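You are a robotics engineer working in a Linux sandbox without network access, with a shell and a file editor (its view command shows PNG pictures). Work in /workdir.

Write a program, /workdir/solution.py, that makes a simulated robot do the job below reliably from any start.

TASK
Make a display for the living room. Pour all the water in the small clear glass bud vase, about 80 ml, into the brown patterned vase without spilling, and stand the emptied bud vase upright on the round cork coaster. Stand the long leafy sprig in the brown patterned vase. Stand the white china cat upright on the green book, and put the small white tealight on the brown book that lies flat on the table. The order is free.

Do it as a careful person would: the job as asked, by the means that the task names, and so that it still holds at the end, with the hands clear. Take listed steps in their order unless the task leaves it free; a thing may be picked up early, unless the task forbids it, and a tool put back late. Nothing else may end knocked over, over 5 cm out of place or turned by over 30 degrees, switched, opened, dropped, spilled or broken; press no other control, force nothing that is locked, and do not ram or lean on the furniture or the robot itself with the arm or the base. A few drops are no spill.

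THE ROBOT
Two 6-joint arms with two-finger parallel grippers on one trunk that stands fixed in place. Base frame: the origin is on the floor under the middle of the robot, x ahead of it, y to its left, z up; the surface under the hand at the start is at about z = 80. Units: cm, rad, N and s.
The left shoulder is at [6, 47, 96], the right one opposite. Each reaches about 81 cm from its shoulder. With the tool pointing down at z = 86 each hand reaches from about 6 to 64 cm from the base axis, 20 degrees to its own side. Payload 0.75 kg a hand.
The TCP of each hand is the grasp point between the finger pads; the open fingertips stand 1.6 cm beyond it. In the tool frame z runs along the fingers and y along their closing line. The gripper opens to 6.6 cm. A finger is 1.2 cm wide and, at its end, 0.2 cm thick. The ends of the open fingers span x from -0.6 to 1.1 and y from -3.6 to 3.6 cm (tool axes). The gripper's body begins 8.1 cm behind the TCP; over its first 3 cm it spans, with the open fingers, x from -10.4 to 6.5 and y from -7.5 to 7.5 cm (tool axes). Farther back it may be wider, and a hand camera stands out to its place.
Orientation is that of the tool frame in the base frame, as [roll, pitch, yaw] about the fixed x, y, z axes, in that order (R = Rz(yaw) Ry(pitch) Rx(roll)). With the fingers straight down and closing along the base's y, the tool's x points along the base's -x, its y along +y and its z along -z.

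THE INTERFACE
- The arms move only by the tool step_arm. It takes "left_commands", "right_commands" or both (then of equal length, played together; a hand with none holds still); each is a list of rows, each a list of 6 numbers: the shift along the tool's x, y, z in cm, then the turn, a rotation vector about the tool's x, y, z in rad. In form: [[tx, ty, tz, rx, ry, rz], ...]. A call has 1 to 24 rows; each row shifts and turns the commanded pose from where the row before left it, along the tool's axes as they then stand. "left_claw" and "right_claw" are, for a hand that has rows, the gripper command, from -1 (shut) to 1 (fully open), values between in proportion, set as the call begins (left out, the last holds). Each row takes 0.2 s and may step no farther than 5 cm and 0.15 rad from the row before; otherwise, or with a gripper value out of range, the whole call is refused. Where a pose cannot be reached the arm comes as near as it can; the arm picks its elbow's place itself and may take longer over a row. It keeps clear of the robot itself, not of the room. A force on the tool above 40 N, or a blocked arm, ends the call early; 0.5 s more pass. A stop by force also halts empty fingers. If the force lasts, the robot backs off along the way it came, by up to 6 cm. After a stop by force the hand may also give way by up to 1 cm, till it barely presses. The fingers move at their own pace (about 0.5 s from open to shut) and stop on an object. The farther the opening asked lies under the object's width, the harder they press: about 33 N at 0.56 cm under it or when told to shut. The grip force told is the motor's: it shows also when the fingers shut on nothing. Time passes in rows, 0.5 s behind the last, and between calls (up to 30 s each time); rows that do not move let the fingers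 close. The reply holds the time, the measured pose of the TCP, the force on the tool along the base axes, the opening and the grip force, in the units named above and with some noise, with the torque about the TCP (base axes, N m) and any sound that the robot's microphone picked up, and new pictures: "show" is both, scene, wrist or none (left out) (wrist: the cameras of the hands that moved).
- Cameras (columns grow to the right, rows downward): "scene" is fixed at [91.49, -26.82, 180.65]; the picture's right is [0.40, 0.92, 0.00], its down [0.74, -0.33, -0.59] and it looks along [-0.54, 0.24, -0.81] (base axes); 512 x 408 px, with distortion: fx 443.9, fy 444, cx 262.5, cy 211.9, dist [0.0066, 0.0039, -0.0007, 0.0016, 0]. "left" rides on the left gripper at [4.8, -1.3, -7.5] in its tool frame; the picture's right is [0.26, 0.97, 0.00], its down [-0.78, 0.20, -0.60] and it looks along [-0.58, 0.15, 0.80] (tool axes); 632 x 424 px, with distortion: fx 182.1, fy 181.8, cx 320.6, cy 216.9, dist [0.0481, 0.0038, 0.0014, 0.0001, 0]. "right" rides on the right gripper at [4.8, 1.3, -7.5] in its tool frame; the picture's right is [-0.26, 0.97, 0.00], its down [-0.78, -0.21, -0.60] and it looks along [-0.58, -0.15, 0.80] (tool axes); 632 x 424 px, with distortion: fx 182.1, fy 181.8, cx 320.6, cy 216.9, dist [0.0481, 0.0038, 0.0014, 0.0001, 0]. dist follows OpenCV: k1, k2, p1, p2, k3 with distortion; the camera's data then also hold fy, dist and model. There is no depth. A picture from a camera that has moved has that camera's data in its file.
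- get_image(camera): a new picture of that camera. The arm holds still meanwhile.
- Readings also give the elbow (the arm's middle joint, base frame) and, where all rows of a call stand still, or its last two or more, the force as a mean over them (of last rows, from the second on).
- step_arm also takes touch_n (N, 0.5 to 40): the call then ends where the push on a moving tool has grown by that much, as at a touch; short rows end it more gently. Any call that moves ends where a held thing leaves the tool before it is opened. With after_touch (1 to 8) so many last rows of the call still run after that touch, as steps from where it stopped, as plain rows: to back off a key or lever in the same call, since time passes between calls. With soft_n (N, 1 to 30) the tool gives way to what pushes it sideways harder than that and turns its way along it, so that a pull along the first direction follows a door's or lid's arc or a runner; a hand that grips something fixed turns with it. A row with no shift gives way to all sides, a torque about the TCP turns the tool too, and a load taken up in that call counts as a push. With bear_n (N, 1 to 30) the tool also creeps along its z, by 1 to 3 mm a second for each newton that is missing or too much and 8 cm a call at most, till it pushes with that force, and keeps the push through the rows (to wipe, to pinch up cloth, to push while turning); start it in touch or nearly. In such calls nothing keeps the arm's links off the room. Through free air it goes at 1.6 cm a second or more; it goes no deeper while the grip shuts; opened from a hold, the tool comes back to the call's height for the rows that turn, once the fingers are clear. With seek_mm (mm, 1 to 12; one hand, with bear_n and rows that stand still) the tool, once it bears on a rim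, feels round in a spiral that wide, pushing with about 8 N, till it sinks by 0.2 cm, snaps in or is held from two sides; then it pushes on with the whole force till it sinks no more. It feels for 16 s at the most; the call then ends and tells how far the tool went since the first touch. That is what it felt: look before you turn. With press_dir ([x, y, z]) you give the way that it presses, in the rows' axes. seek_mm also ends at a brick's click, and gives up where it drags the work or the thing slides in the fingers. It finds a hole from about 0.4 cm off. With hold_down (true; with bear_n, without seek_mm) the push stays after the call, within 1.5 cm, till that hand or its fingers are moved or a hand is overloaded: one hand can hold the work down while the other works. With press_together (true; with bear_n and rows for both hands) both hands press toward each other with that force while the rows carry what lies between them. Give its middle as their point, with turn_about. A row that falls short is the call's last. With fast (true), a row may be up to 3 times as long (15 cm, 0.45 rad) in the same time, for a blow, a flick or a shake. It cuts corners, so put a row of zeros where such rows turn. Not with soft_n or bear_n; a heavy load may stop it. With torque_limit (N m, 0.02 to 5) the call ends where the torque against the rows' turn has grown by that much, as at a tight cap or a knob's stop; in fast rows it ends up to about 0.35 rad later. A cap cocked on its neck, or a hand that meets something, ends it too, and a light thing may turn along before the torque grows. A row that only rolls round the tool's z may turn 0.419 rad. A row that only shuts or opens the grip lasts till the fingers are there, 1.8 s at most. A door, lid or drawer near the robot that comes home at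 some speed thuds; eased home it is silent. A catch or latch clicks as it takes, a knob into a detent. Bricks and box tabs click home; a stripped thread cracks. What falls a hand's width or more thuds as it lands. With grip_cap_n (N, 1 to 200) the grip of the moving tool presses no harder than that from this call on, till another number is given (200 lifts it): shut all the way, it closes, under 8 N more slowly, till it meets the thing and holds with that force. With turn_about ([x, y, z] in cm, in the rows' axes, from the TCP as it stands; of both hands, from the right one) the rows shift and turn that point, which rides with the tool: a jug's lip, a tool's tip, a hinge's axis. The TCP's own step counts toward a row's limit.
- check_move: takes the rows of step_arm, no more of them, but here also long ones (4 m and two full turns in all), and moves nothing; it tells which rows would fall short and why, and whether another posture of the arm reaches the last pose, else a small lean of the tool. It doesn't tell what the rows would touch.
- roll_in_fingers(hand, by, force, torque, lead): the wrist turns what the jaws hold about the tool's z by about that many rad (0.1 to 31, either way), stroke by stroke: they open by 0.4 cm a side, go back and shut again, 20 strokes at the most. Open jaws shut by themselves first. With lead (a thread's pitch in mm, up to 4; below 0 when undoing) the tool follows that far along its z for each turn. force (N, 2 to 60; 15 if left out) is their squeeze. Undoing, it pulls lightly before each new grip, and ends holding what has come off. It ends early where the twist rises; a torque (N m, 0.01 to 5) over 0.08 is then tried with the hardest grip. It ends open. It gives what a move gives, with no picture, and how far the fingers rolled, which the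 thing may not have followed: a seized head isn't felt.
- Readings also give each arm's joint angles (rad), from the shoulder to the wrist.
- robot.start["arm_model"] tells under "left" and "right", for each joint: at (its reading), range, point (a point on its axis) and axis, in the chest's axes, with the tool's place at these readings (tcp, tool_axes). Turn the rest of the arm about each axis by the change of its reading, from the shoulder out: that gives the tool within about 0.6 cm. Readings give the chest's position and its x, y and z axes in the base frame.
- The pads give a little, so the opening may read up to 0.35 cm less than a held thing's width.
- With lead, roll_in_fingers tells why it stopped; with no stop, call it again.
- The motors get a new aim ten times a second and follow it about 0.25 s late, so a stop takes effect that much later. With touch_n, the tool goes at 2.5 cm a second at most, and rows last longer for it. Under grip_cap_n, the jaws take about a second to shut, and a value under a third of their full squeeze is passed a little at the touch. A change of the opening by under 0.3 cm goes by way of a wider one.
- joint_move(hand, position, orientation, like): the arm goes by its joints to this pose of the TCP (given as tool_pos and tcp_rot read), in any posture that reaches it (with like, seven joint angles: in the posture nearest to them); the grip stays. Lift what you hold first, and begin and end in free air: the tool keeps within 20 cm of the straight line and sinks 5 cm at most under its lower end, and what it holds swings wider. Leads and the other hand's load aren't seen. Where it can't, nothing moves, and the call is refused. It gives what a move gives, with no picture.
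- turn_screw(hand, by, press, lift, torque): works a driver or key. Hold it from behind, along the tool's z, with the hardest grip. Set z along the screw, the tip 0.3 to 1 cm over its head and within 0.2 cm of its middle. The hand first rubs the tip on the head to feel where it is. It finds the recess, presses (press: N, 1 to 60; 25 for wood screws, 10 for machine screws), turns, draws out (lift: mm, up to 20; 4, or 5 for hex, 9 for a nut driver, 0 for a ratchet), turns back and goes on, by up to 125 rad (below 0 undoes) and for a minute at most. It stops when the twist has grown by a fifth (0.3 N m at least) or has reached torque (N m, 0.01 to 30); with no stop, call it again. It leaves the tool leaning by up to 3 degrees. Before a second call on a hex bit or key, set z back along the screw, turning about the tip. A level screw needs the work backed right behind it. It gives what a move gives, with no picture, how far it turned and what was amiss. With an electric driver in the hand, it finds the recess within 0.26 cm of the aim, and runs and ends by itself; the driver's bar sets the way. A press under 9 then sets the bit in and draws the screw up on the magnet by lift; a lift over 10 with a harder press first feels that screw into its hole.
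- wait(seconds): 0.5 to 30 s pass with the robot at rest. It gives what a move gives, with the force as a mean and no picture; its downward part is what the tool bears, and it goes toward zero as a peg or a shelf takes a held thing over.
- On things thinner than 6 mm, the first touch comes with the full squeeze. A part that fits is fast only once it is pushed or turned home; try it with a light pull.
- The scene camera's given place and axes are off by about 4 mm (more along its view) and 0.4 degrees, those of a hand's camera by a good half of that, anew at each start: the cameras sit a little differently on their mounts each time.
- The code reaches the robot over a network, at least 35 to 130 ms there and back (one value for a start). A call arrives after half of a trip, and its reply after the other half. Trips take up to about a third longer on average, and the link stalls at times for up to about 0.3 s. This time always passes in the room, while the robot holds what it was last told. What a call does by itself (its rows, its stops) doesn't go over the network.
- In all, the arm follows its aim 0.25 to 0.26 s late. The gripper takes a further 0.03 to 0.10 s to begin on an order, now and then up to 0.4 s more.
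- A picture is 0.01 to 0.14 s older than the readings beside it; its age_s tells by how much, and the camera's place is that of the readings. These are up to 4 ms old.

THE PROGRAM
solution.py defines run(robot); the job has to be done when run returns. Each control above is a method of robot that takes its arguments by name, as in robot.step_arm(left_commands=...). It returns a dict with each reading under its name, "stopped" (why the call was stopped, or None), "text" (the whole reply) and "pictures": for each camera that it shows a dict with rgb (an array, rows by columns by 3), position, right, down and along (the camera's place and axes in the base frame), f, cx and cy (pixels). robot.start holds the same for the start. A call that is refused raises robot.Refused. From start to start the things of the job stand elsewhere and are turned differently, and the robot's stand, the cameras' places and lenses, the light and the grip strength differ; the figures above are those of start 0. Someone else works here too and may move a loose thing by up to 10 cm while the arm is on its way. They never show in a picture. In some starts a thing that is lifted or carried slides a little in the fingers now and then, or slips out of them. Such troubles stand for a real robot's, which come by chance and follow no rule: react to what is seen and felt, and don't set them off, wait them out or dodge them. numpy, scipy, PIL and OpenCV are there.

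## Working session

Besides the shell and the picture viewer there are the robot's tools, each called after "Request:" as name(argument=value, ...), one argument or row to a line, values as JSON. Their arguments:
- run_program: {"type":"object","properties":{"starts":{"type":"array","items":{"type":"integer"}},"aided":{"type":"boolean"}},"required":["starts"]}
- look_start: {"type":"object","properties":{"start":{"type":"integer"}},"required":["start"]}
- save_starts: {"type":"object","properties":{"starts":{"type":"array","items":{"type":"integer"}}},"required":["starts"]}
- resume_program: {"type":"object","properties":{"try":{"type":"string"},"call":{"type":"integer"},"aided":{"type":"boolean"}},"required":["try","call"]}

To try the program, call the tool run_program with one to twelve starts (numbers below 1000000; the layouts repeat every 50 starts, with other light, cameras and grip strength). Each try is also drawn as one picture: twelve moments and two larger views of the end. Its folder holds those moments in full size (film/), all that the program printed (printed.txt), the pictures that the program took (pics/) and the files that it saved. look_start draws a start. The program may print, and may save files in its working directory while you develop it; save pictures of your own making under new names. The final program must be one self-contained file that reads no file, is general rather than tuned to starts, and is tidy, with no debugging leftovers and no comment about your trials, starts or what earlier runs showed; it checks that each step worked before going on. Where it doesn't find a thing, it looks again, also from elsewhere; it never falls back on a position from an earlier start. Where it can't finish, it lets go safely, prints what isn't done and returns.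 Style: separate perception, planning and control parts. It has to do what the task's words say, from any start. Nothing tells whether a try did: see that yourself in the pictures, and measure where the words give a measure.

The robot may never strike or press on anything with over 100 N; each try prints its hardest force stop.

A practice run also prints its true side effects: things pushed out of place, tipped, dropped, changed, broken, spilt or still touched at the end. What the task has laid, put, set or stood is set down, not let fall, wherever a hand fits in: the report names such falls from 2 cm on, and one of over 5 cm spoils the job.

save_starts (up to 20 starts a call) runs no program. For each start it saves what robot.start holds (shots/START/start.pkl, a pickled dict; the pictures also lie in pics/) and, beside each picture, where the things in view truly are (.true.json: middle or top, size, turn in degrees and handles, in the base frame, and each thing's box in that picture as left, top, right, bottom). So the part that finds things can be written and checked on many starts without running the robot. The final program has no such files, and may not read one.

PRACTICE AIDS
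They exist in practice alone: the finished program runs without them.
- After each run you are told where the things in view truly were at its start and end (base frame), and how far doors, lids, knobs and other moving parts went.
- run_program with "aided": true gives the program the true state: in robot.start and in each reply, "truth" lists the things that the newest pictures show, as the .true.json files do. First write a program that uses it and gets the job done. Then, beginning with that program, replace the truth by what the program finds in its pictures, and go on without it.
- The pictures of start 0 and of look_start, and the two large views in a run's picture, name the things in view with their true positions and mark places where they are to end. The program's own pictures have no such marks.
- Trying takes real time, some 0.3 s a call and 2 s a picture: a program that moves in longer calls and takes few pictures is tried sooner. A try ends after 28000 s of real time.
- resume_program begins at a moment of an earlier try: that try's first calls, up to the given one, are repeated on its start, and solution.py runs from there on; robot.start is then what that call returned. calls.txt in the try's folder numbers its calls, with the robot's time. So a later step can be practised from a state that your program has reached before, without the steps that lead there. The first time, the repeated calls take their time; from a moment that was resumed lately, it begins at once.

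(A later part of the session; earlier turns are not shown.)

```bash
cd /workdir && ls src dev && wc -l src/*.py && grep -n "STRETCHED" src/*.py
```

```text
dev:
ba.py
base_dev.py
c1.py
c10.py
c2.py
c3.py
c4.py
c5.py
c6.py
c7.py
c8.py
c9.py
cache.json
cache.py
cal5_3.pkl
cal5_9.pkl
camlib.py
cat1.py
cat2.py
catdata.pkl
cl.py
cov.py
cr.py
data.py
devjob.py
dv.py
ed.py
exp1.py
exp2.py
exp3.py
exp4.py
exp5.py
exp6.py
exp7.py
exp_rise.py
f1.py
f2.py
fake.py
fdbg.py
fr1.py
fuzz.py
g1.py
g2.py
h1.py
h2.py
harness.py
kin.py
l1.py
l2.py
l3.py
l4.py
lib.py
logs.py
mk.sh
mkcache.py
mos.py
mv.py
p1.py
p2.py
p3.py
p4.py
p5.py
p6.py
pp.py
pq.py
pq2.py
pts0.pkl
pts2.pkl
pts3.pkl
pts5.pkl
q1.py
q2.py
q3.py
q4.py
q5.py
q6.py
ref0.pkl
ref2.pkl
ref3.pkl
ref5.pkl
ref9.pkl
reg.py
reg0.pkl
reg2.pkl
reg3.pkl
reg5.pkl
regb0.pkl
regb2.pkl
regb3.pkl
regb5.pkl
resume.py
rk.py
s1.py
s2.py
s3.py
sc.py
show.py
sol_exp3.py
t1.py
t2.py
t3.py
t4.py
t5.py
t6.py
t7.py
t8.py
th0.pkl
th2.pkl
th3.pkl
th5.pkl
tp.py
tr.py
trb0.pkl
trb2.pkl
trb3.pkl
trb5.pkl
trb9.pkl
trk0.pkl
trk2.pkl
trk3.pkl
trk5.pkl
trk9.pkl
v1.py
v2.py
v3.py
v4.py
w1.py

src:
a_geometry.py
a_things.py
b_camera.py
c_finding.py
c_world.py
d_planning.py
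d_plans.py
e_control.py
f_job.py
   172 src/a_geometry.py
   128 src/a_things.py
   267 src/b_camera.py
   338 src/c_finding.py
   201 src/c_world.py
   226 src/d_planning.py
   390 src/d_plans.py
   188 src/e_control.py
   487 src/f_job.py
  2397 total
src/a_geometry.py:35:STRETCHED = 1.1
src/d_planning.py:150:    if (b[1] - a[1]) * (b[2] - a[2]) >= 0 or min(a[2], b[2]) >= STRETCHED:
src/d_planning.py:152:    first, last = a + np.clip((np.minimum([a[2], b[2]], STRETCHED) - a[2]) / (b[2] - a[2]), 0, 1)[:, None] * (b - a)
src/d_plans.py:322:                        + 3 * max(0, 0.5 - np.abs(path[:, 4]).min()) + 2 * max(0, STRETCHED - path[:, 2].min()))
src/d_plans.py:340:                cost = space.rate(tools[::11], bend)[1].max() + 3 * max(0, STRETCHED - path[:, 2].min()) + choice[1]
src/d_plans.py:365:        return cheapest([Plan(costs.max() + 2 * max(0, STRETCHED - path[0, 2]), side, path[0])])
src/d_plans.py:379:            stretch = np.maximum(0, STRETCHED - np.nan_to_num(starts[:, 2]))
src/e_control.py:54:        if self.wanted[2] < STRETCHED and self.direction[1] * self.direction[2] < 0:
src/e_control.py:108:            elif "force" not in stop or min(q[2] for q in self.rig.joints.values()) > STRETCHED:
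```

```bash
cd /workdir && cat src/d_plans.py
```

```text
# =====================================================================================
# Planning: grasps, places, the pour and viewpoints
# =====================================================================================

@dataclass(frozen=True)
class Handling:
    """How wide the fingers open for a thing, what they read when holding it, from how far they come, its kg."""

    opening: float
    widths: tuple
    standoff: float
    mass: float


HANDLING = {"cat": Handling(6.6, (3.3, 5.0), 5.0, 0.15), "tealight": Handling(6.0, (3.2, 4.1), 5.0, 0.02),
            "bud vase": Handling(5.0, (1.0, 2.5), 7.0, 0.16), "sprig": Handling(2.0, (0.08, 0.9), 4.0, 0.02),
            "vase": Handling(4.4, (0.12, 1.6), 6.0, 0.4)}
LIFT = 4.5
UNDER_LEAVES = BARE_STEM - 2.3
RAKE_GAP = 2.4
POUR_TILTS = degrees(0, 143, 2)
INSERT_STEPS = 45


def pinch(point, axes, pad=PAD):
    """Tool poses that bring a spot between the pads to a point."""
    return Pose(point - axes @ pad, axes)


def withdrawn(name, tools, distance):
    """Tool poses drawn away from a grasp: upward from the cat and the tealight, else backward."""
    return tools.shifted(distance * UP) if name in ("cat", "tealight") else tools.backed(distance)


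def lifted(name, thing, tools):
    """Tool poses with the grasped thing off the table, even if a toppled one swings down.

    From the sprig, which lies far out, they are also drawn back.
    """
    if name == "sprig":
        return tools.backed(4.0).shifted(1.5 * UP)
    hanging = norm(tools.position - thing.position) - (tools.position - anchor(name, thing))[..., 2]
    return tools.shifted(np.multiply.outer(LIFT + toppled(name, thing) * hanging, UP))


def grounded(tools, sprig, opening):
    """Tool poses lowered till a fingertip touches what the sprig lies on."""
    corners = np.concatenate([finger_section(1.6, opening, sign) for sign in (-1, 1)])
    return tools.shifted((sprig.position[2] - STEM_HEIGHT - tools.place(corners)[..., 2].min(1))[:, None] * UP)


def nearer(chain, sprig):
    """The level direction across the stem that leads toward the shoulder."""
    across = unit(np.cross(sprig.axes[:, 2], UP))
    return across * np.sign(across @ (chain.shoulder - sprig.position))


def raked(chain, sprig, tool, shares=1.0):
    """Tool poses on the way that swings the cut end of the sprig about its leaves, some 6 cm nearer."""
    lever = norm((tool.position - anchor("sprig", sprig))[:2]) / LEAVES[:, 2].mean()
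    shifts = np.multiply.outer((RAKE_GAP + 6.0 * lever) * np.asarray(shares), nearer(chain, sprig))
    return Pose(tool.position + shifts, np.broadcast_to(tool.axes, shifts.shape + (3,)))


def lying_grasps(thing, point):
    """On a spot of a toppled thing, with the jaws level; best leaning toward its top, so as to end up steep."""
    lean, flip = combinations(degrees(-15, 66, 5), [0, np.pi])
    axes = turn(2, bearing(-thing.axes[:, 2])) @ turn(1, np.pi - lean) @ turn(2, flip)
    return pinch(thing.place(point)[0], axes, PAD), (lean - 0.75)**2


def cat_grasps(chain, cat):
    """From above on the head, with the jaws on its front and back or on its sides."""
    if toppled("cat", cat):
        return lying_grasps(cat, CAT_HEAD)
    closing, lean = combinations(degrees(0, 360, 90), degrees(-50, 51, 10))
    axes = cat.axes @ turn(2, closing - np.pi / 2) @ turn(1, np.pi - lean)
    return pinch(cat.place(CAT_HEAD + [0, 0, 0.2])[0], axes, PAD * [1, 0, 0]), 0.6 * lean**2 + 0.2 * np.cos(closing)**2


def tealight_grasps(chain, tealight):
    yaw, pitch, roll = combinations(degrees(-90, 91, 10), degrees(35, 91, 5), [0, np.pi])
    axes = tool_axes(chain.outward(tealight.position) + yaw, pitch, roll)
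    return pinch(tealight.position + 0.9 * UP, axes, [0.37, 0, 0.9]), np.pi / 2 - pitch + 0.3 * np.abs(yaw)


def bud_grasps(chain, bud):
    """From the side, low on the neck."""
    if toppled("bud vase", bud):
        return lying_grasps(bud, 10.2 * UP)
    yaw, pitch = combinations(degrees(-70, 71, 10), degrees(15, 51, 5))
    axes = tool_axes(chain.outward(bud.position) + yaw, pitch)
    return pinch(bud.position + 10.2 * UP, axes, PAD * [1, 0, 0]), 1.5 * np.abs(pitch - 0.4) + 0.3 * np.abs(yaw)


def rim_grasps(chain, vase):
    """On the wall at either side of a toppled vase's mouth, with one finger inside."""
    side, pitch, flip = combinations([1, -1], degrees(10, 36, 5), [0, np.pi])
    down = bearing(-vase.axes[:, 2])
    wall = vase.place((VASE[-1, 0] - 1.3) * UP) + VASE[-1, 1] * heading(down + side * np.pi / 2)
    return pinch(wall, tool_axes(down + 0.2 * side, pitch, flip), PAD), 4 * (pitch - 0.3)**2


def stem_grasps(chain, sprig, distances=(UNDER_LEAVES,), leans=degrees(-10, 56, 5), tips=degrees(-20, 21, 5)):
    """At these distances from the stem's end, with the jaws level enough for both to come down beside it."""
    along, lean, tip, flip = combinations(distances, leans, tips, [0, np.pi])
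    axes = turn(2, bearing(-sprig.axes[:, 2])) @ turn(0, tip) @ turn(1, np.pi - lean) @ turn(2, flip)
    tools = pinch(sprig.position + along[:, None] * sprig.axes[:, 2], axes, [0.37, 0, 1.4])
    return grounded(tools, sprig, 2 * STEM_RADIUS), 10 * tip**2 + (lean - leans.mean())**2


def stem_end_grasps(chain, sprig):
    return stem_grasps(chain, sprig, (2.5, 4.5), degrees(-45, 21, 5), degrees(-15, 16, 5))


def rake_poses(chain, sprig):
    """With the tips of the shut fingers on the table just beyond the stem."""
    along, gap, yaw, pitch = combinations([2.0, 3.5, UNDER_LEAVES], [1.7, RAKE_GAP], degrees(-50, 51, 5),
                                          degrees(40, 81, 2.5))
    axes, inward = tool_axes(chain.outward(sprig.position) + yaw, pitch), nearer(chain, sprig)
    tools = pinch(sprig.place(along[:, None] * UP) - gap[:, None] * inward, axes, [0.37, 0, 1.6])
    slant = np.arctan2(-axes[..., 2] @ inward, -axes[:, 2, 2])
    return grounded(tools, sprig, 0.0), 2 * slant**2 + 0.5 * yaw**2 + 0.1 * along + 4 * (RAKE_GAP - gap)


def offered_stem_grasps(chain, sprig):
    """Just under the leaves of a sprig that the other hand holds out."""
    lean, tip, side, flip = combinations(degrees(0, 41, 10), degrees(-40, 41, 10), [0, np.pi], [0, np.pi])
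    axes = sprig.axes @ turn(2, side + tip + np.pi / 2) @ turn(1, np.pi / 2 + lean) @ turn(2, flip)
    return pinch(sprig.place(UNDER_LEAVES * UP)[0], axes, [0.37, 0, 0.6]), 2 * tip**2 + lean**2


GRASPS = {"cat": cat_grasps, "tealight": tealight_grasps, "bud vase": bud_grasps, "sprig": stem_grasps,
          "vase": rim_grasps}


def pour_path(mouth, held, tool_heading, way):
    """Tool poses that tip the bud vase through POUR_TILTS over a vase's mouth.

    It turns about the level line along `tool_heading`, to one side or the other.
    """
    tilt = POUR_TILTS[:, None]
    keys = np.array([[0, 11, 1.5], [30, 7, 2.8], [55, 2.6, 2.7], [64, 1.7, 2.2], [76, 1.0, 1.3], [90, 0.8, 0.9],
                     [142, 0.2, 0.8]])
    short, above = (np.interp(tilt, np.radians(keys[:, 0]), keys[:, k]) for k in (1, 2))
    axis = way * heading(np.array(tool_heading))
    toward = np.cross(axis, UP)
    upright = swing(held.axes[:, 2], UP)
    axes = from_rotvec(tilt * axis) @ turn(2, tool_heading - bearing(upright[:, 2])) @ upright
    lip = mouth + above * UP - short * toward - BUD[-1, 1] * (np.cos(tilt) * toward - np.sin(tilt) * UP)
    return pinch(lip, axes, held.place(BUD[-1, 0] * UP)[0])


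def insert_path(mouth, held, tool_heading, lean):
    """Tool poses that lower the sprig's cut end down the middle of a vase, righting the sprig on the way."""
    depth = min(VASE_DEPTH - 0.4, held.inverse().place(PAD + [0, 0, 1])[0, 2] - 0.6)
    below = np.linspace(-4.0, depth, INSERT_STEPS)
    tilt = np.minimum(lean, np.arctan2(0.9, np.maximum(below, 0)))
    forward = turn(2, tool_heading - bearing(held.axes[2]))
    axes = from_rotvec(-tilt[:, None] * heading(np.array(tool_heading + np.pi / 2))) @ forward
    return Pose(mouth - below[:, None] * UP, axes) * held.inverse()


@dataclass
class Plan:
    """The joint angles in free air from which an action starts, and what was chosen for it."""

    cost: float
    side: str
    start: np.ndarray
    choice: object = None


def supports(pose):
    """What a thing in this pose may rest on."""
    return ("table", *GOALS.values()) if pose.position[2] > TABLE + 0.5 else ("table",)


def cheapest(plans):
    return min((plan for plan in plans if plan is not None and np.isfinite(plan.cost)),
               key=lambda plan: plan.cost, default=None)


class Planner:
    """Chooses actions from what the world holds and from where the arms stand.

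    A `use` is one of the methods that plan what a hand does with a load: given the side, the
    load and the bend of the wrist, it gives a plan or None. A planner that looks `ahead` takes
    it that the other arm will have made room.
    """

    def __init__(self, arms, world, ahead=False):
        self.arms, self.world, self.ahead = arms, world, ahead

    def space(self, side, opening, load=None, touchable=(), floor=TABLE, other_joints=None):
        world, other = self.world, self.arms[OTHER[side]]
        obstacles = {name: obstacle(name, pose) for name, pose in world.things.items()
                     if load is None or name != load.name}
        obstacles["table"] = block((20, 130), (-100, 100), (0, floor if world.things else TABLE + VASE[-1, 0]))
        obstacles["far side"] = block((76, 130), (-100, 100), (0, 110))
        obstacles["stand"] = block((-20, 20), (-60, 60), (0, 83.5))
        obstacles["shoulder"] = Column(at_height(NOMINAL[side].shoulder, TABLE), [(0, 9), (12, 8), (20, 6)])
        if world.planted:
            obstacles["leaves"] = Column(world.top_of("vase"), [(0, 3), (3, 6), (SPRIG_LENGTH - VASE_DEPTH + 1, 7)])
        if other_joints is not None or not self.ahead:
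            q = other.joints if other_joints is None else other_joints
            tool, reach = Pose(*other.chain.forward(q)), other.opening / 2
            boxes = arm_boxes(other.chain, q) + [(tool, ((-2, 2.5), (-reach - 2, reach + 2), (-8, 1.6)))]
            obstacles["other arm"] = Group([Block(*box) for box in boxes], 1.0)
            if other.side in world.loads:
                held = world.loads[other.side]
                obstacles[held.name] = obstacle(held.name, tool * held.pose)
        points = () if load is None else load.pose.place(surface(load.name))
        return Space(self.arms[side].chain, obstacles, opening, points, touchable)

    def carrying(self, side, load, **options):
        return self.space(side, np.mean(HANDLING[load.name].widths), load, **options)

    def detour(self, side, q):
        return 0.015 * travel(self.arms[side].chain, self.arms[side].joints, np.nan_to_num(q))

    def transit(self, side, goal):
        """A joint path to a goal that stays above whatever small things may lie on the table."""
        arm, load = self.arms[side], self.world.loads.get(side)
        upright = None if load is None or load.name == "sprig" else load.pose.axes[:, 2]
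        return plan_transit(self.space(side, arm.opening, load, floor=TABLE + BOOK[2]), arm.joints, goal, upright)

    def rate_grasps(self, side, name, thing, grasps, **options):
        """The candidate grasps that the arm can reach, the best first, as plans that choose a load."""
        handling, plans = HANDLING[name], []
        tools, costs = grasps(self.arms[side].chain, thing)
        space = self.space(side, handling.opening, touchable=(name, *supports(thing)), **options)
        for bend in (1.0, -1.0):
            total = costs + space.rate(tools, bend)[1]
            good = np.flatnonzero(np.isfinite(total))
            if len(good):
                starts, more = space.rate(withdrawn(name, tools[good], handling.standoff), bend, 1.0)
                more = more + space.rate(lifted(name, thing, tools[good]), bend, 1.0)[1]
                plans += [Plan(total[k] + 0.3 * extra, side, start, Load(name, tools[k].inverse() * thing, thing))
                          for k, start, extra in zip(good, starts, more) if np.isfinite(extra)]
        return sorted(plans, key=lambda plan: plan.cost)

    def useful(self, plans, use, enough=4, most=50):
        """The best of some grasps, counting in what can be done with the load afterwards."""
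        found, later = [], Planner(self.arms, self.world, ahead=True)
        for plan in plans[:most // 2] + plans[most // 2::1 + len(plans) // most * 2]:
            then = use(later, plan.side, plan.choice, bend_of(plan.start))
            if then is not None:
                found.append(replace(plan, cost=plan.cost + 0.7 * then.cost))
                if len(found) == enough:
                    break
        return cheapest(found)

    def grasp(self, name, use, grasps, sides=SIDES):
        thing = self.world.pose_of(name, {side: arm.joints for side, arm in self.arms.items()})
        return cheapest(self.useful(self.rate_grasps(side, name, thing, grasps), use) for side in sides)

    def placement(self, side, load, bend, rests, costs=0.0):
        """Choose one of some poses in which the load could be set down; to right it, the wrist may bend over."""
        space = self.space(side, HANDLING[load.name].opening, load, supports(rests[0]))
        tools, plans = rests * load.pose.inverse(), []
        rise = max(3.0, TABLE + LIFT - rests.position[0, 2])
        for way in (bend, -bend) if toppled(load.name, load.origin) else (bend,):
            starts, above = space.rate(tools.shifted(rise * UP), way)
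            leaving = space.chain.inverse(*withdrawn(load.name, tools, HANDLING[load.name].standoff), way)
            total = costs + space.rate(tools, way)[1] + 0.3 * above + self.detour(side, starts) + (way != bend)
            best = np.where(np.isfinite(leaving).all(1), total, np.inf).argmin()
            plans.append(Plan(total[best], side, starts[best], rests[best]))
        return cheapest(plans)

    def stand_on(self, side, load, bend, feet, costs=0.0):
        """Choose on which of some feet to stand the load, and how to turn it."""
        feet, yaws = np.atleast_2d(feet), degrees(0, 360, 10)
        rests = standing(np.repeat(feet, len(yaws), 0), np.tile(yaws, len(feet)))
        return self.placement(side, load, bend, rests, np.repeat(costs, len(yaws)))

    def to_goal(self, side, load, bend):
        return self.stand_on(side, load, bend, self.world.top_of(GOALS[load.name]))

    def to_origin(self, side, load, bend):
        """Put the load back: the sprig as it lay, any other thing upright and as near to its place as may be."""
        if load.name == "sprig":
            return self.placement(side, load, bend, load.origin[None])
        for reach in (0, 3, 6):
            shifts = level_grid((-reach, reach + 1), (-reach, reach + 1), 1.5, 0).reshape(-1, 3)
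            plan = self.stand_on(side, load, bend, anchor(load.name, load.origin) + shifts, norm(shifts))
            if plan is not None:
                return replace(plan, cost=plan.cost + reach)
        return None

    def to_middle(self, side, load, bend):
        """Set the load down where the table is bare, both arms reach well and nothing stands close."""
        spots = self.world.bare
        gaps = {name: obstacle(name, pose).distance(spots + UP) for name, pose in self.world.things.items()
                if name != load.name}
        costs = (0.2 * np.max([norm(spots - chain.shoulder) for chain in NOMINAL.values()], 0)
                 + 0.3 * np.maximum(0, 8.5 - gaps.get("vase", np.inf)))
        costs = np.where((np.min(list(gaps.values()), 0) > 5) & (norm(spots - load.origin.position) > 6), costs, np.inf)
        best = np.argsort(costs)[:20]
        return self.stand_on(side, load, bend, spots[best], costs[best])

    def pour_joints(self, side, load, bend, choice):
        """The joint path of a pour, raised as far as the fingers need, and how well it clears everything; or None."""
        space, tools = self.carrying(side, load), pour_path(self.world.top_of("vase"), load.pose, *choice)
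        rise = np.clip(1.0 - space.obstacles["vase"].distance(tools.place(space.tips)).min(), 0, 1.8)
        path = tool_path(space.chain, tools.shifted(rise * UP), bend)
        if path is None:
            return None, 0.0
        clear = self.carrying(side, load, touchable=("vase",)).clearance(path[::3]).min()
        return (path if space.clearance(path[::3]).min() > 0.2 and clear > 0.6 else None), clear - rise

    def pour(self, side, load, bend):
        plans, outward = [], self.arms[side].chain.outward(self.world.top_of("vase"))
        for choice in zip(*combinations(outward + degrees(-70, 71, 10), [1, -1])):
            path, clear = self.pour_joints(side, load, bend, choice)
            if path is not None:
                steps = np.abs(np.diff(path, axis=0))
                margin = np.minimum(path - JOINT_LOW, JOINT_HIGH - path).min()
                cost = (max(0, 2.5 - clear)**2 + 0.1 * steps.sum() + 3 * steps.max() + 4 * max(0, 0.25 - margin)
                        + 3 * max(0, 0.5 - np.abs(path[:, 4]).min()) + 2 * max(0, STRETCHED - path[:, 2].min()))
                plans.append(Plan(cost + 0.5 * self.detour(side, path[0]), side, path[0], choice))
        return cheapest(plans)

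    def pour_and_place(self, side, load, bend):
        plan = self.pour(side, load, bend)
        if plan is None:
            return None
        then = self.to_goal(side, load, bend) if "coaster" in self.world.things else None
        return replace(plan, cost=plan.cost + (5.0 if then is None else then.cost))

    def insertion(self, side, load, bend):
        mouth, space = self.world.top_of("vase"), self.carrying(side, load, touchable=("vase", "table"))
        plans = []
        for choice in zip(*combinations(space.chain.outward(mouth) + degrees(-75, 76, 15), degrees(0, 31, 10))):
            tools = insert_path(mouth, load.pose, *choice)
            path = tool_path(space.chain, tools, bend)
            if path is not None and tool_line(space.chain, path[-1], tools[-1].backed(6.0)) is not None:
                cost = space.rate(tools[::11], bend)[1].max() + 3 * max(0, STRETCHED - path[:, 2].min()) + choice[1]
                plans.append(Plan(cost + 0.5 * self.detour(side, path[0]), side, path[0], choice))
        return cheapest(plans)

    def offer(self, side, load, bend):
        """Hold the sprig out level, so that the other hand can take it and stand it in the vase."""
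        x, y, z, yaw, roll = combinations([32, 39, 46], [2, 8, 14], [101, 106], degrees(-30, 31, 30),
                                          degrees(-40, 41, 20))
        axes = turn(2, INWARD[side] * np.pi / 2 + yaw) @ turn(1, np.pi / 2) @ turn(2, roll + np.pi / 2)
        if (load.origin.axes[2, 1] > 0) != (axes[:, 2, 1].mean() > 0):
            axes = axes @ turn(2, np.pi)
        poses = Pose(np.c_[x, -INWARD[side] * y, z], axes)
        starts, costs = self.carrying(side, load).rate(poses * load.pose.inverse(), bend, 4.0)
        costs = costs + 0.3 * self.detour(side, starts)
        for k in np.argsort(costs)[:6]:
            if np.isfinite(costs[k]):
                takes = self.rate_grasps(OTHER[side], "sprig", poses[k], offered_stem_grasps, other_joints=starts[k])
                if takes and takes[0].cost < 3:
                    return Plan(costs[k] + takes[0].cost, side, starts[k])
        return None

    def raking(self, side, load, bend):
        """Draw the fingertips over the table toward the shoulder, and the stem with them."""
        space, tool = self.space(side, 0.0, touchable=("table", "sprig")), load.origin * load.pose.inverse()
        path, costs = space.rate(raked(space.chain, load.origin, tool, np.linspace(0, 1, 5)), bend)
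        return cheapest([Plan(costs.max() + 2 * max(0, STRETCHED - path[0, 2]), side, path[0])])

    def viewpoint(self, side, target, distance, pitch, yaw=0.0):
        """Joint angles that aim the hand's camera at a target, about from this distance and direction."""
        arm = self.arms[side]
        far, down, turned = combinations(distance * np.array([0.8, 1, 1.2]), pitch + degrees(-20, 21, 10),
                                         yaw + degrees(-30, 31, 10))
        axes = tool_axes(arm.chain.outward(target) + turned, down)
        tools = pinch(target - far[:, None] * axes[..., 2], axes, HAND_CAMERA)
        wish = 3 * np.abs(far / distance - 1) + 2 * np.abs(down - pitch) + 2 * np.abs(turned - yaw)
        space = self.space(side, FULL_OPENING, floor=TABLE + BUD[-1, 0])
        plans = []
        for bend in (1.0, -1.0):
            starts, costs = space.rate(tools, bend, 3.0)
            stretch = np.maximum(0, STRETCHED - np.nan_to_num(starts[:, 2]))
            costs = costs + wish + 0.3 * self.detour(side, starts) + 3 * stretch
            plans.append(Plan(costs.min(), side, starts[costs.argmin()]))
        return cheapest(plans)

    def posture(self, side, x, y, z, pitch, roll, yaw):
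        """Joint angles for a pose that is mirrored between the arms; its angles are in degrees."""
        position, sign = np.array([x, -INWARD[side] * y, z], float), INWARD[side]
        pitch, roll, yaw = np.radians([pitch, sign * roll, sign * yaw])
        axes = tool_axes(NOMINAL[side].outward(position) + yaw, pitch, roll)
        options = [NOMINAL[side].inverse(position, axes, bend) for bend in (1.0, -1.0)]
        return min(options, key=lambda q: np.nan_to_num(abs(q[3]), nan=np.inf))
```

```bash
cd /workdir && cat src/f_job.py
```

```text
# =====================================================================================
# Control: the job
# =====================================================================================

# Poses of the right hand, mirrored for the left: x, distance from the middle, z, pitch, roll and yaw.
PARK = (22, 36, 120, 55, 0, 10)
SURVEY = [(50, 19, 108, 85, -100, 30), (26, 44, 114, 30, -110, 60), (25, 38, 107, 55, -20, -10),
          (48, 48, 112, 40, 120, 60), (32, 0, 118, 30, 140, 60), (43, -4, 109, 25, 120, 40),
          (29, 12, 112, 20, 140, -60), (27, -1, 113, 45, 30, -70)]
SECOND_SURVEY = [(44, 30, 110, 75, 90, 20), (36, 12, 112, 60, -60, 0), (30, 24, 110, 40, 0, 30),
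                 (42, 5, 114, 55, 70, 10)]
CAMERAS = ("scene",) + SIDES
TRIES = 5
SEARCHES = 2


class Job:
    """Carries out the steps of the display, checking each and trying again where one fails."""

    def __init__(self, robot):
        self.rig = Rig(robot)
        self.arms = self.rig.arms
        self.world = World(self.rig.calibration)
        self.planner = Planner(self.arms, self.world)
        self.poured = self.spilt = False
        self.searches = dict.fromkeys(FOUND, SEARCHES)

    # ---- moving and looking ----

    def go(self, side, goal):
        """Move through free air to some joint angles."""
        arm, load = self.arms[side], self.world.loads.get(side)
        if travel(arm.chain, arm.joints, goal) < 0.8 and load is None:
            return
        path = self.planner.transit(side, goal)
        if path is None:
            raise Trouble(f"there is no clear way for the {side} arm")
        arm.follow(path, 22 if load is None else 10)
        self.check_grip(side)

    def check_grip(self, side):
        load = self.world.loads.get(side)
        if load is not None and not self.holds(side, load.name):
            raise Trouble(f"the {load.name} has slipped out of the fingers")

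    def holds(self, side, name):
        low, high = HANDLING[name].widths
        return low < self.arms[side].opening < high

    def park(self, sides=SIDES):
        """Draw the empty ones of these hands back."""
        for side in sides:
            if side not in self.world.loads:
                self.open_hand(side, FULL_OPENING)
                self.go(side, self.planner.posture(side, *PARK))

    def open_hand(self, side, opening):
        if abs(self.arms[side].opening - opening) > 0.3:
            self.arms[side].grip(opening)

    def watch(self, side, target, distance=38.0, pitch=0.8, yaw=0.0):
        """Aim an empty hand's camera at a target; tell whether that could be done."""
        plan = None if side in self.world.loads else self.planner.viewpoint(side, target, distance, pitch, yaw)
        if plan is None or self.planner.transit(side, plan.start) is None:
            return False
        self.go(side, plan.start)
        return True

    def make_room(self, side, make_plan):
        """A plan that an arm has a clear way to, with the other hand drawn back if that takes it; else None."""
        for crowded in (False, True):
            if crowded:
                self.park([OTHER[side]])
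            plan = make_plan()
            if plan is not None and self.planner.transit(plan.side, plan.start) is not None:
                return plan
        return None

    def look(self):
        return [self.rig.look(camera) for camera in CAMERAS]

    def observe(self, *focus):
        """Take new pictures; tell by how far any thing is off from where it was believed to be."""
        shift = self.world.observe(self.look(), focus)
        return np.inf if self.world.missing.intersection(focus) else shift

    def survey(self):
        """Photograph the table from many sides, calibrate arms and cameras on that, and find the things."""
        self.park()
        views = self.look()
        for poses in (SURVEY, SECOND_SURVEY):
            for side in SIDES:
                for pose in poses:
                    try:
                        self.go(side, self.planner.posture(side, *pose))
                    except Interrupted:
                        continue
                    views.append(self.rig.look(side))
                self.park()
            if self.rig.calibration.fit(views):
                self.world.learn(views)
                return
        raise Trouble("the pictures of the table do not agree with each other")

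    def find(self, name):
        """Make sure that a resting thing's place is known, looking from more and more places if it is missing."""
        world = self.world
        if world.holder(name) or (name in world.things and name not in world.missing):
            return
        targets = [(np.array([45.0, y, TABLE]), np.inf) for y in (0.0, -25.0, 25.0)]
        if name in world.things:
            if world.search(name, self.look(), NEARBY):
                return
            targets.insert(0, (world.things[name].place(surface(name)).mean(0), 1.5 * NEARBY))
        for side in SIDES:
            if side not in world.loads:
                self.back_off(side)
        views = []
        for target, reach in targets if self.searches[name] else []:
            for side in SIDES:
                for yaw in (-0.5, 0.5):
                    if self.watch(side, target, 30.0, 1.0, yaw):
                        views.append(self.rig.look(side))
                self.park()
            if world.search(name, views + self.look(), reach):
                return
        self.searches[name] = max(0, self.searches[name] - 1)
        raise Trouble(f"the {name} is nowhere to be seen")

    def back_off(self, side):
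        """Take a low hand straight back and up, as far as it has room."""
        arm = self.arms[side]
        if arm.pose.position[2] > TABLE + 25:
            return
        space = self.planner.space(side, arm.opening, self.world.loads.get(side), ("table",))
        goals = [arm.pose.backed(back).shifted(up * UP) for back, up in ((5, 7), (0, 7), (6, 2), (3, 3), (0, 3))]
        paths = [tool_line(arm.chain, arm.joints, goal) for goal in goals]
        paths = [path for path in paths if path is not None]
        if paths:
            arm.follow(max(paths, key=lambda path: np.minimum(space.clearance(path[2::3]), 1.5).mean()), 8)

    # ---- picking up and setting down ----

    def take(self, name, use):
        """Get a thing into a hand that can `use` it, with the other hand's help if need be; tell which hand."""
        if self.world.holder(name):
            return self.world.holder(name)
        for _ in range(4):
            self.find(name)
            if self.planner.grasp(name, use, GRASPS[name]) is not None:
                return self.pick(name, use, GRASPS[name])
            if name != "sprig":
                self.set_down(self.pick(name, Planner.to_middle, GRASPS[name]), Planner.to_middle)
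            elif self.planner.grasp(name, Planner.offer, stem_end_grasps) is not None:
                return self.hand_over(self.pick(name, Planner.offer, stem_end_grasps), use)
            else:
                self.rake()
            self.park()
        raise Trouble(f"the {name} could not be brought within reach")

    def hand_over(self, helper, use):
        """Pass the sprig, held at its end, to the other hand; tell which that is."""
        self.park()
        self.line_up(helper, Planner.offer, ["sprig"], np.inf)
        return self.pick("sprig", use, offered_stem_grasps, [OTHER[helper]])

    def rake(self):
        """Draw the stem of a sprig that lies too far out nearer, with the tips of the shut fingers."""
        arm = self.choose_arm("sprig", Planner.raking, rake_poses)
        grasp = self.approach(arm, "sprig", Planner.raking, rake_poses, 0.0)
        tool = self.tool_for(grasp).shifted(-0.5 * UP)
        arm.slide(tool.shifted(2.0 * UP), 4)
        arm.slide(tool, 3)
        arm.slide(raked(arm.chain, self.world.things["sprig"], tool), 4)
        arm.slide(lifted("sprig", self.world.things["sprig"], arm.pose))
        self.observe("sprig")

    def choose_arm(self, name, use, grasps, sides=SIDES):
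        """The arm that has the best grasp on a thing; the other one is set to watch it."""
        plan = self.planner.grasp(name, use, grasps, sides)
        if plan is None:
            raise Trouble(f"no grasp on the {name} is within reach")
        self.watch(OTHER[plan.side], self.tool_for(plan.choice).position)
        return self.arms[plan.side]

    def tool_for(self, grasp):
        return self.world.pose_of(grasp.name, self.rig.joints) * grasp.pose.inverse()

    def approach(self, arm, name, use, grasps, opening):
        """Bring a hand to where a grasp starts, following the thing if it moves meanwhile; give that grasp."""
        for _ in range(5):
            self.find(name)
            plan = self.make_room(arm.side, lambda: self.planner.grasp(name, use, grasps, [arm.side]))
            if plan is None:
                raise Trouble(f"no grasp on the {name} is within reach")
            self.open_hand(arm.side, opening)
            self.go(arm.side, plan.start)
            if self.observe(name) <= 1.2:
                return plan.choice
        raise Trouble(f"the pictures of the {name} do not settle")

    def pick(self, name, use, grasps, sides=SIDES):
        """Grasp and lift a thing, trying again if the fingers miss it; tell which hand holds it."""
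        arm, offered = self.choose_arm(name, use, grasps, sides), self.world.holder(name) is not None
        opening = HANDLING[name].opening + 2.0 * offered
        for misses in range(3):
            grasp = self.approach(arm, name, use, grasps, opening)
            if self.reach_for(arm, grasp, 0.4 * (1 + misses) if name == "sprig" and not offered else 0.0):
                self.lift(arm, grasp)
                return arm.side
            self.open_hand(arm.side, opening)
            arm.slide(withdrawn(name, arm.pose, HANDLING[name].standoff))
            self.observe(name)
        raise Trouble(f"the {name} could not be grasped")

    def reach_for(self, arm, grasp, press):
        """Put the fingers round a thing and, if it is still there, shut them; tell whether they hold it."""
        arm.slide(withdrawn(grasp.name, self.tool_for(grasp), 1.3))
        arm.settle()
        if self.observe(grasp.name) > 1.0:
            return False
        arm.slide(self.tool_for(grasp).shifted(-press * UP), 3)
        arm.grip(0, rows=6)
        return self.holds(arm.side, grasp.name)

    def lift(self, arm, load):
        """Take a grasped thing off what it rests on, or out of the other hand."""
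        world, name = self.world, load.name
        helper = world.holder(name)
        pose = arm.pose.inverse() * world.pose_of(name, self.rig.joints)
        centred = replace(pose, position=pose.position + (load.pose.position - pose.position) * [0, 1, 0])
        origin = world.things.pop(name) if helper is None else world.loads[helper].origin
        world.loads[arm.side] = Load(name, load.pose if name == "sprig" else centred, origin)
        arm.payload = HANDLING[name].mass
        if helper is None:
            arm.slide(lifted(name, origin, arm.pose), 4)
        else:
            self.let_go(helper)
            self.park()
        self.check_grip(arm.side)
        if toppled(name, origin):
            self.observe(name)

    def line_up(self, side, use, focus, tolerance):
        """Carry the load to where its `use` starts, again and again until new pictures show no change."""
        load = self.world.loads[side]
        for count in range(6):
            for name in focus:
                self.find(name)
            plan = self.make_room(side, lambda: use(self.planner, side, load, bend_of(self.arms[side].joints)))
            if plan is None:
                raise Trouble(f"the {side} hand cannot go on with the {load.name} as it holds it")
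            self.go(side, plan.start)
            if self.observe(*focus) <= tolerance:
                return plan
            if load.name in self.world.missing:
                foot = self.world.pose_of(load.name, self.rig.joints).position
                self.watch(OTHER[side], foot + 2 * UP, 28.0, 0.55, 0.5 * (-1)**count)
        raise Trouble(f"the pictures of the {' and the '.join(focus)} do not settle")

    def set_down(self, side, use, *support):
        """Lower the load onto where it is to rest, with a last look just above that, and let it go."""
        arm, load = self.arms[side], self.world.loads[side]
        for _ in range(2):
            rest = self.line_up(side, use, [load.name, *support], 1.5).choice
            arm.slide((rest * load.pose.inverse()).shifted(0.8 * UP), 4)
            arm.settle()
            if self.observe(load.name, *support) < 1.2:
                break
        arm.slide((rest * load.pose.inverse()).shifted(-0.3 * UP), 2)
        self.check_grip(side)
        self.world.things[load.name] = rest
        self.let_go(side)
        self.observe(load.name)

    def let_go(self, side):
        """Open the fingers gently and draw them away."""
        arm, name = self.arms[side], self.world.loads.pop(side).name
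        arm.payload = 0.0
        arm.grip(arm.opening + 0.6)
        arm.grip(max(HANDLING[name].opening, 3.0))
        for distance in (9.0 if name == "sprig" else 7.0, 6.0):
            path = tool_line(arm.chain, arm.wanted, withdrawn(name, arm.pose, distance).shifted(0.5 * UP))
            if path is not None:
                arm.follow(path, 6)
                return
        self.back_off(side)

    # ---- the steps ----

    def move(self, name):
        """Put a thing on the book or coaster where it belongs, unless it is found there."""
        self.find(GOALS[name])
        self.find(name)
        if not self.world.at_goal(name):
            self.set_down(self.take(name, Planner.to_goal), Planner.to_goal, GOALS[name])

    def stand_up(self, name):
        """Find a thing and, if it has fallen over, stand it on its foot again."""
        self.find(name)
        if self.world.lies(name):
            self.spilt |= name == ("vase" if self.poured else "bud vase")
            self.world.planted &= name != "vase"
            self.set_down(self.pick(name, Planner.to_origin, GRASPS[name]), Planner.to_origin)
            self.park()
        if self.world.lies(name) or name in self.world.missing:
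            raise Trouble(f"the {name} does not stand")

    def empty_bud_vase(self):
        if not self.poured:
            self.pour()
        self.move("bud vase")

    def pour(self):
        """Empty the bud vase into the vase; it stays in the hand."""
        self.stand_up("vase")
        self.stand_up("bud vase")
        side, focus = self.take("bud vase", Planner.pour_and_place), ("bud vase", "vase")
        arm, drained = self.arms[side], 0
        for _ in range(4):
            self.watch(OTHER[side], self.world.top_of("vase"), 35.0, 0.55)
            drained += self.tip(arm, self.line_up(side, Planner.pour, focus, 1.0).choice)
            views = self.look()
            self.world.observe(views, focus)
            self.poured = drained > (self.world.water_line(views) > WATER_LINE)
            if self.poured:
                return
        raise Trouble("the bud vase could not be lined up with the vase")

    def tip(self, arm, choice):
        """Tip the bud vase short of spilling, correct the aim, pour and right it; tell whether it was poured."""
        def joints():
            return self.planner.pour_joints(arm.side, self.world.loads[arm.side], bend_of(arm.joints), choice)[0]

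        path = joints()
        if path is None:
            return False
        aiming, brink = np.searchsorted(POUR_TILTS, np.radians([61, 73]))
        try:
            arm.follow(path[:aiming + 1], 10)
            for _ in range(3):
                arm.settle()
                shift, corrected = self.observe("bud vase", "vase"), joints()
                if shift > 3.0 or corrected is None:
                    return False
                path = corrected
                if shift < 0.8:
                    break
                arm.follow(path[aiming - 1:aiming + 1], 4)
            arm.follow(path[aiming:brink + 1], 4)
            arm.settle()
            arm.follow(path[brink:], 2.5)
            self.rig.call("wait", seconds=5)
            self.check_grip(arm.side)
            return True
        finally:
            arm.retrace(path, 8)

    def plant(self):
        """Stand the sprig in the vase."""
        self.stand_up("vase")
        side = self.take("sprig", Planner.insertion)
        for yaw in (0.0, -0.5, 0.5):
            self.watch(OTHER[side], self.world.top_of("vase") + 3 * UP, 35.0, 0.55, yaw)
            if self.insert(self.arms[side], self.line_up(side, Planner.insertion, ("sprig", "vase"), 0.7).choice):
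                self.world.planted = True
                self.let_go(side)
                return
        raise Trouble("the sprig's stem does not go into the vase")

    def insert(self, arm, choice):
        """Lower the stem by stages, drawing it back if it is not seen going into the vase; tell whether it is in."""
        tools = insert_path(self.world.top_of("vase"), self.world.loads[arm.side].pose, *choice)
        path = tool_path(arm.chain, tools, bend_of(arm.joints))
        if path is None:
            return False
        above, entered, deep = (int(share * len(path)) for share in (0.12, 0.34, 0.62))
        arm.follow(path[:above + 1], 4)
        arm.settle()
        for stage, tolerance in ((path[above:entered + 1], 1.8), (path[entered:deep + 1], 3.0)):
            arm.follow(stage, 4)
            if self.observe("sprig") > tolerance or not self.world.stem_in_vase(self.rig.joints):
                arm.retrace(path, 5)
                return False
        arm.follow(path[deep:], 5)
        self.check_grip(arm.side)
        return True

    def sprig_stands(self):
        """Look at the room above the vase, from more sides if need be; tell whether the leaves are there."""
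        target, views = self.world.top_of("vase") + 8 * UP, [self.rig.look("scene")]
        for yaw in (0.0, -0.6, 0.6):
            views += [self.rig.look(side) for side in SIDES if self.watch(side, target, 38.0, 0.55, yaw)]
            self.park()
            if self.world.leaves_over_vase(views) > LEAVES_SEEN:
                return True
        return False

    # ---- the whole ----

    def review(self):
        """With the hands drawn back, check every thing and look for those that are not where they should be."""
        world = self.world
        self.park()
        self.observe()
        if world.planted and self.sprig_stands():
            world.things.pop("sprig", None)
            world.missing.discard("sprig")
        elif world.planted:
            world.missing.add("sprig")
            world.planted = not self.attempt(self.find, "sprig")
        for name in FOUND:
            if name in world.things and not (name == "sprig" and world.planted):
                self.attempt(self.find, name)

    def recover(self):
        """After a trouble: put back what is still held, draw the hands away and find what was lost."""
        world = self.world
        for side, load in list(world.loads.items()):
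            if self.holds(side, load.name):
                self.back_off(side)
                self.set_down(side, Planner.to_origin)
            else:
                world.drop(side, self.rig.joints)
                self.arms[side].payload = 0.0
                self.open_hand(side, HANDLING[load.name].opening)
        for side in SIDES:
            self.back_off(side)
        self.review()

    def attempt(self, action, *arguments):
        """Run an action; tell whether it came through without trouble."""
        try:
            action(*arguments)
            return True
        except Trouble as trouble:
            print(f"Trouble: {trouble}.")
            return False

    def undone(self):
        """The steps that are not done, by their description."""
        world = self.world
        steps = {"stand the cat on the green book": (world.at_goal("cat"), self.move, "cat"),
                 "put the tealight on the brown book": (world.at_goal("tealight"), self.move, "tealight"),
                 "empty the bud vase into the vase and stand it on the coaster":
                     (self.poured and world.at_goal("bud vase"), self.empty_bud_vase),
                 "stand the sprig in the vase": (world.planted and not world.lies("vase"), self.plant)}
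        return {text: step for text, (done, *step) in steps.items() if not done}

    def work(self):
        """Take the first step that is not done, till all are done and reviewed or have used up their tries."""
        tries, reviewed = dict.fromkeys(self.undone(), TRIES), True
        while True:
            text = next((text for text in self.undone() if tries[text]), None)
            if text is None and reviewed:
                return
            if text is None:
                step, reviewed = [self.review], True
            else:
                step, reviewed = self.undone()[text], False
                tries[text] -= 1
            if not (self.attempt(*step) and self.attempt(self.park)):
                any(self.attempt(self.recover) for _ in range(3))

    def finish(self):
        """Leave with empty hands: whatever is still held is lowered onto the table first."""
        for side, load in list(self.world.loads.items()):
            arm = self.arms[side]
            lowest = (arm.pose * load.pose).place(surface(load.name))[:, 2].min()
            self.attempt(arm.slide, arm.pose.shifted((TABLE - lowest) * UP), 3)
            self.attempt(self.let_go, side)
        self.attempt(self.park)


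def run(robot):
    job = Job(robot)
    if job.attempt(job.survey) or job.attempt(job.survey):
        job.attempt(job.work)
    job.finish()
    for text in job.undone():
        print(f"Not done: {text}.")
    if job.spilt:
        print("Not done: pour without spilling; the vase that held the water fell over.")
    for name in job.world.missing:
        print(f"Not seen at the end: the {name}.")
```

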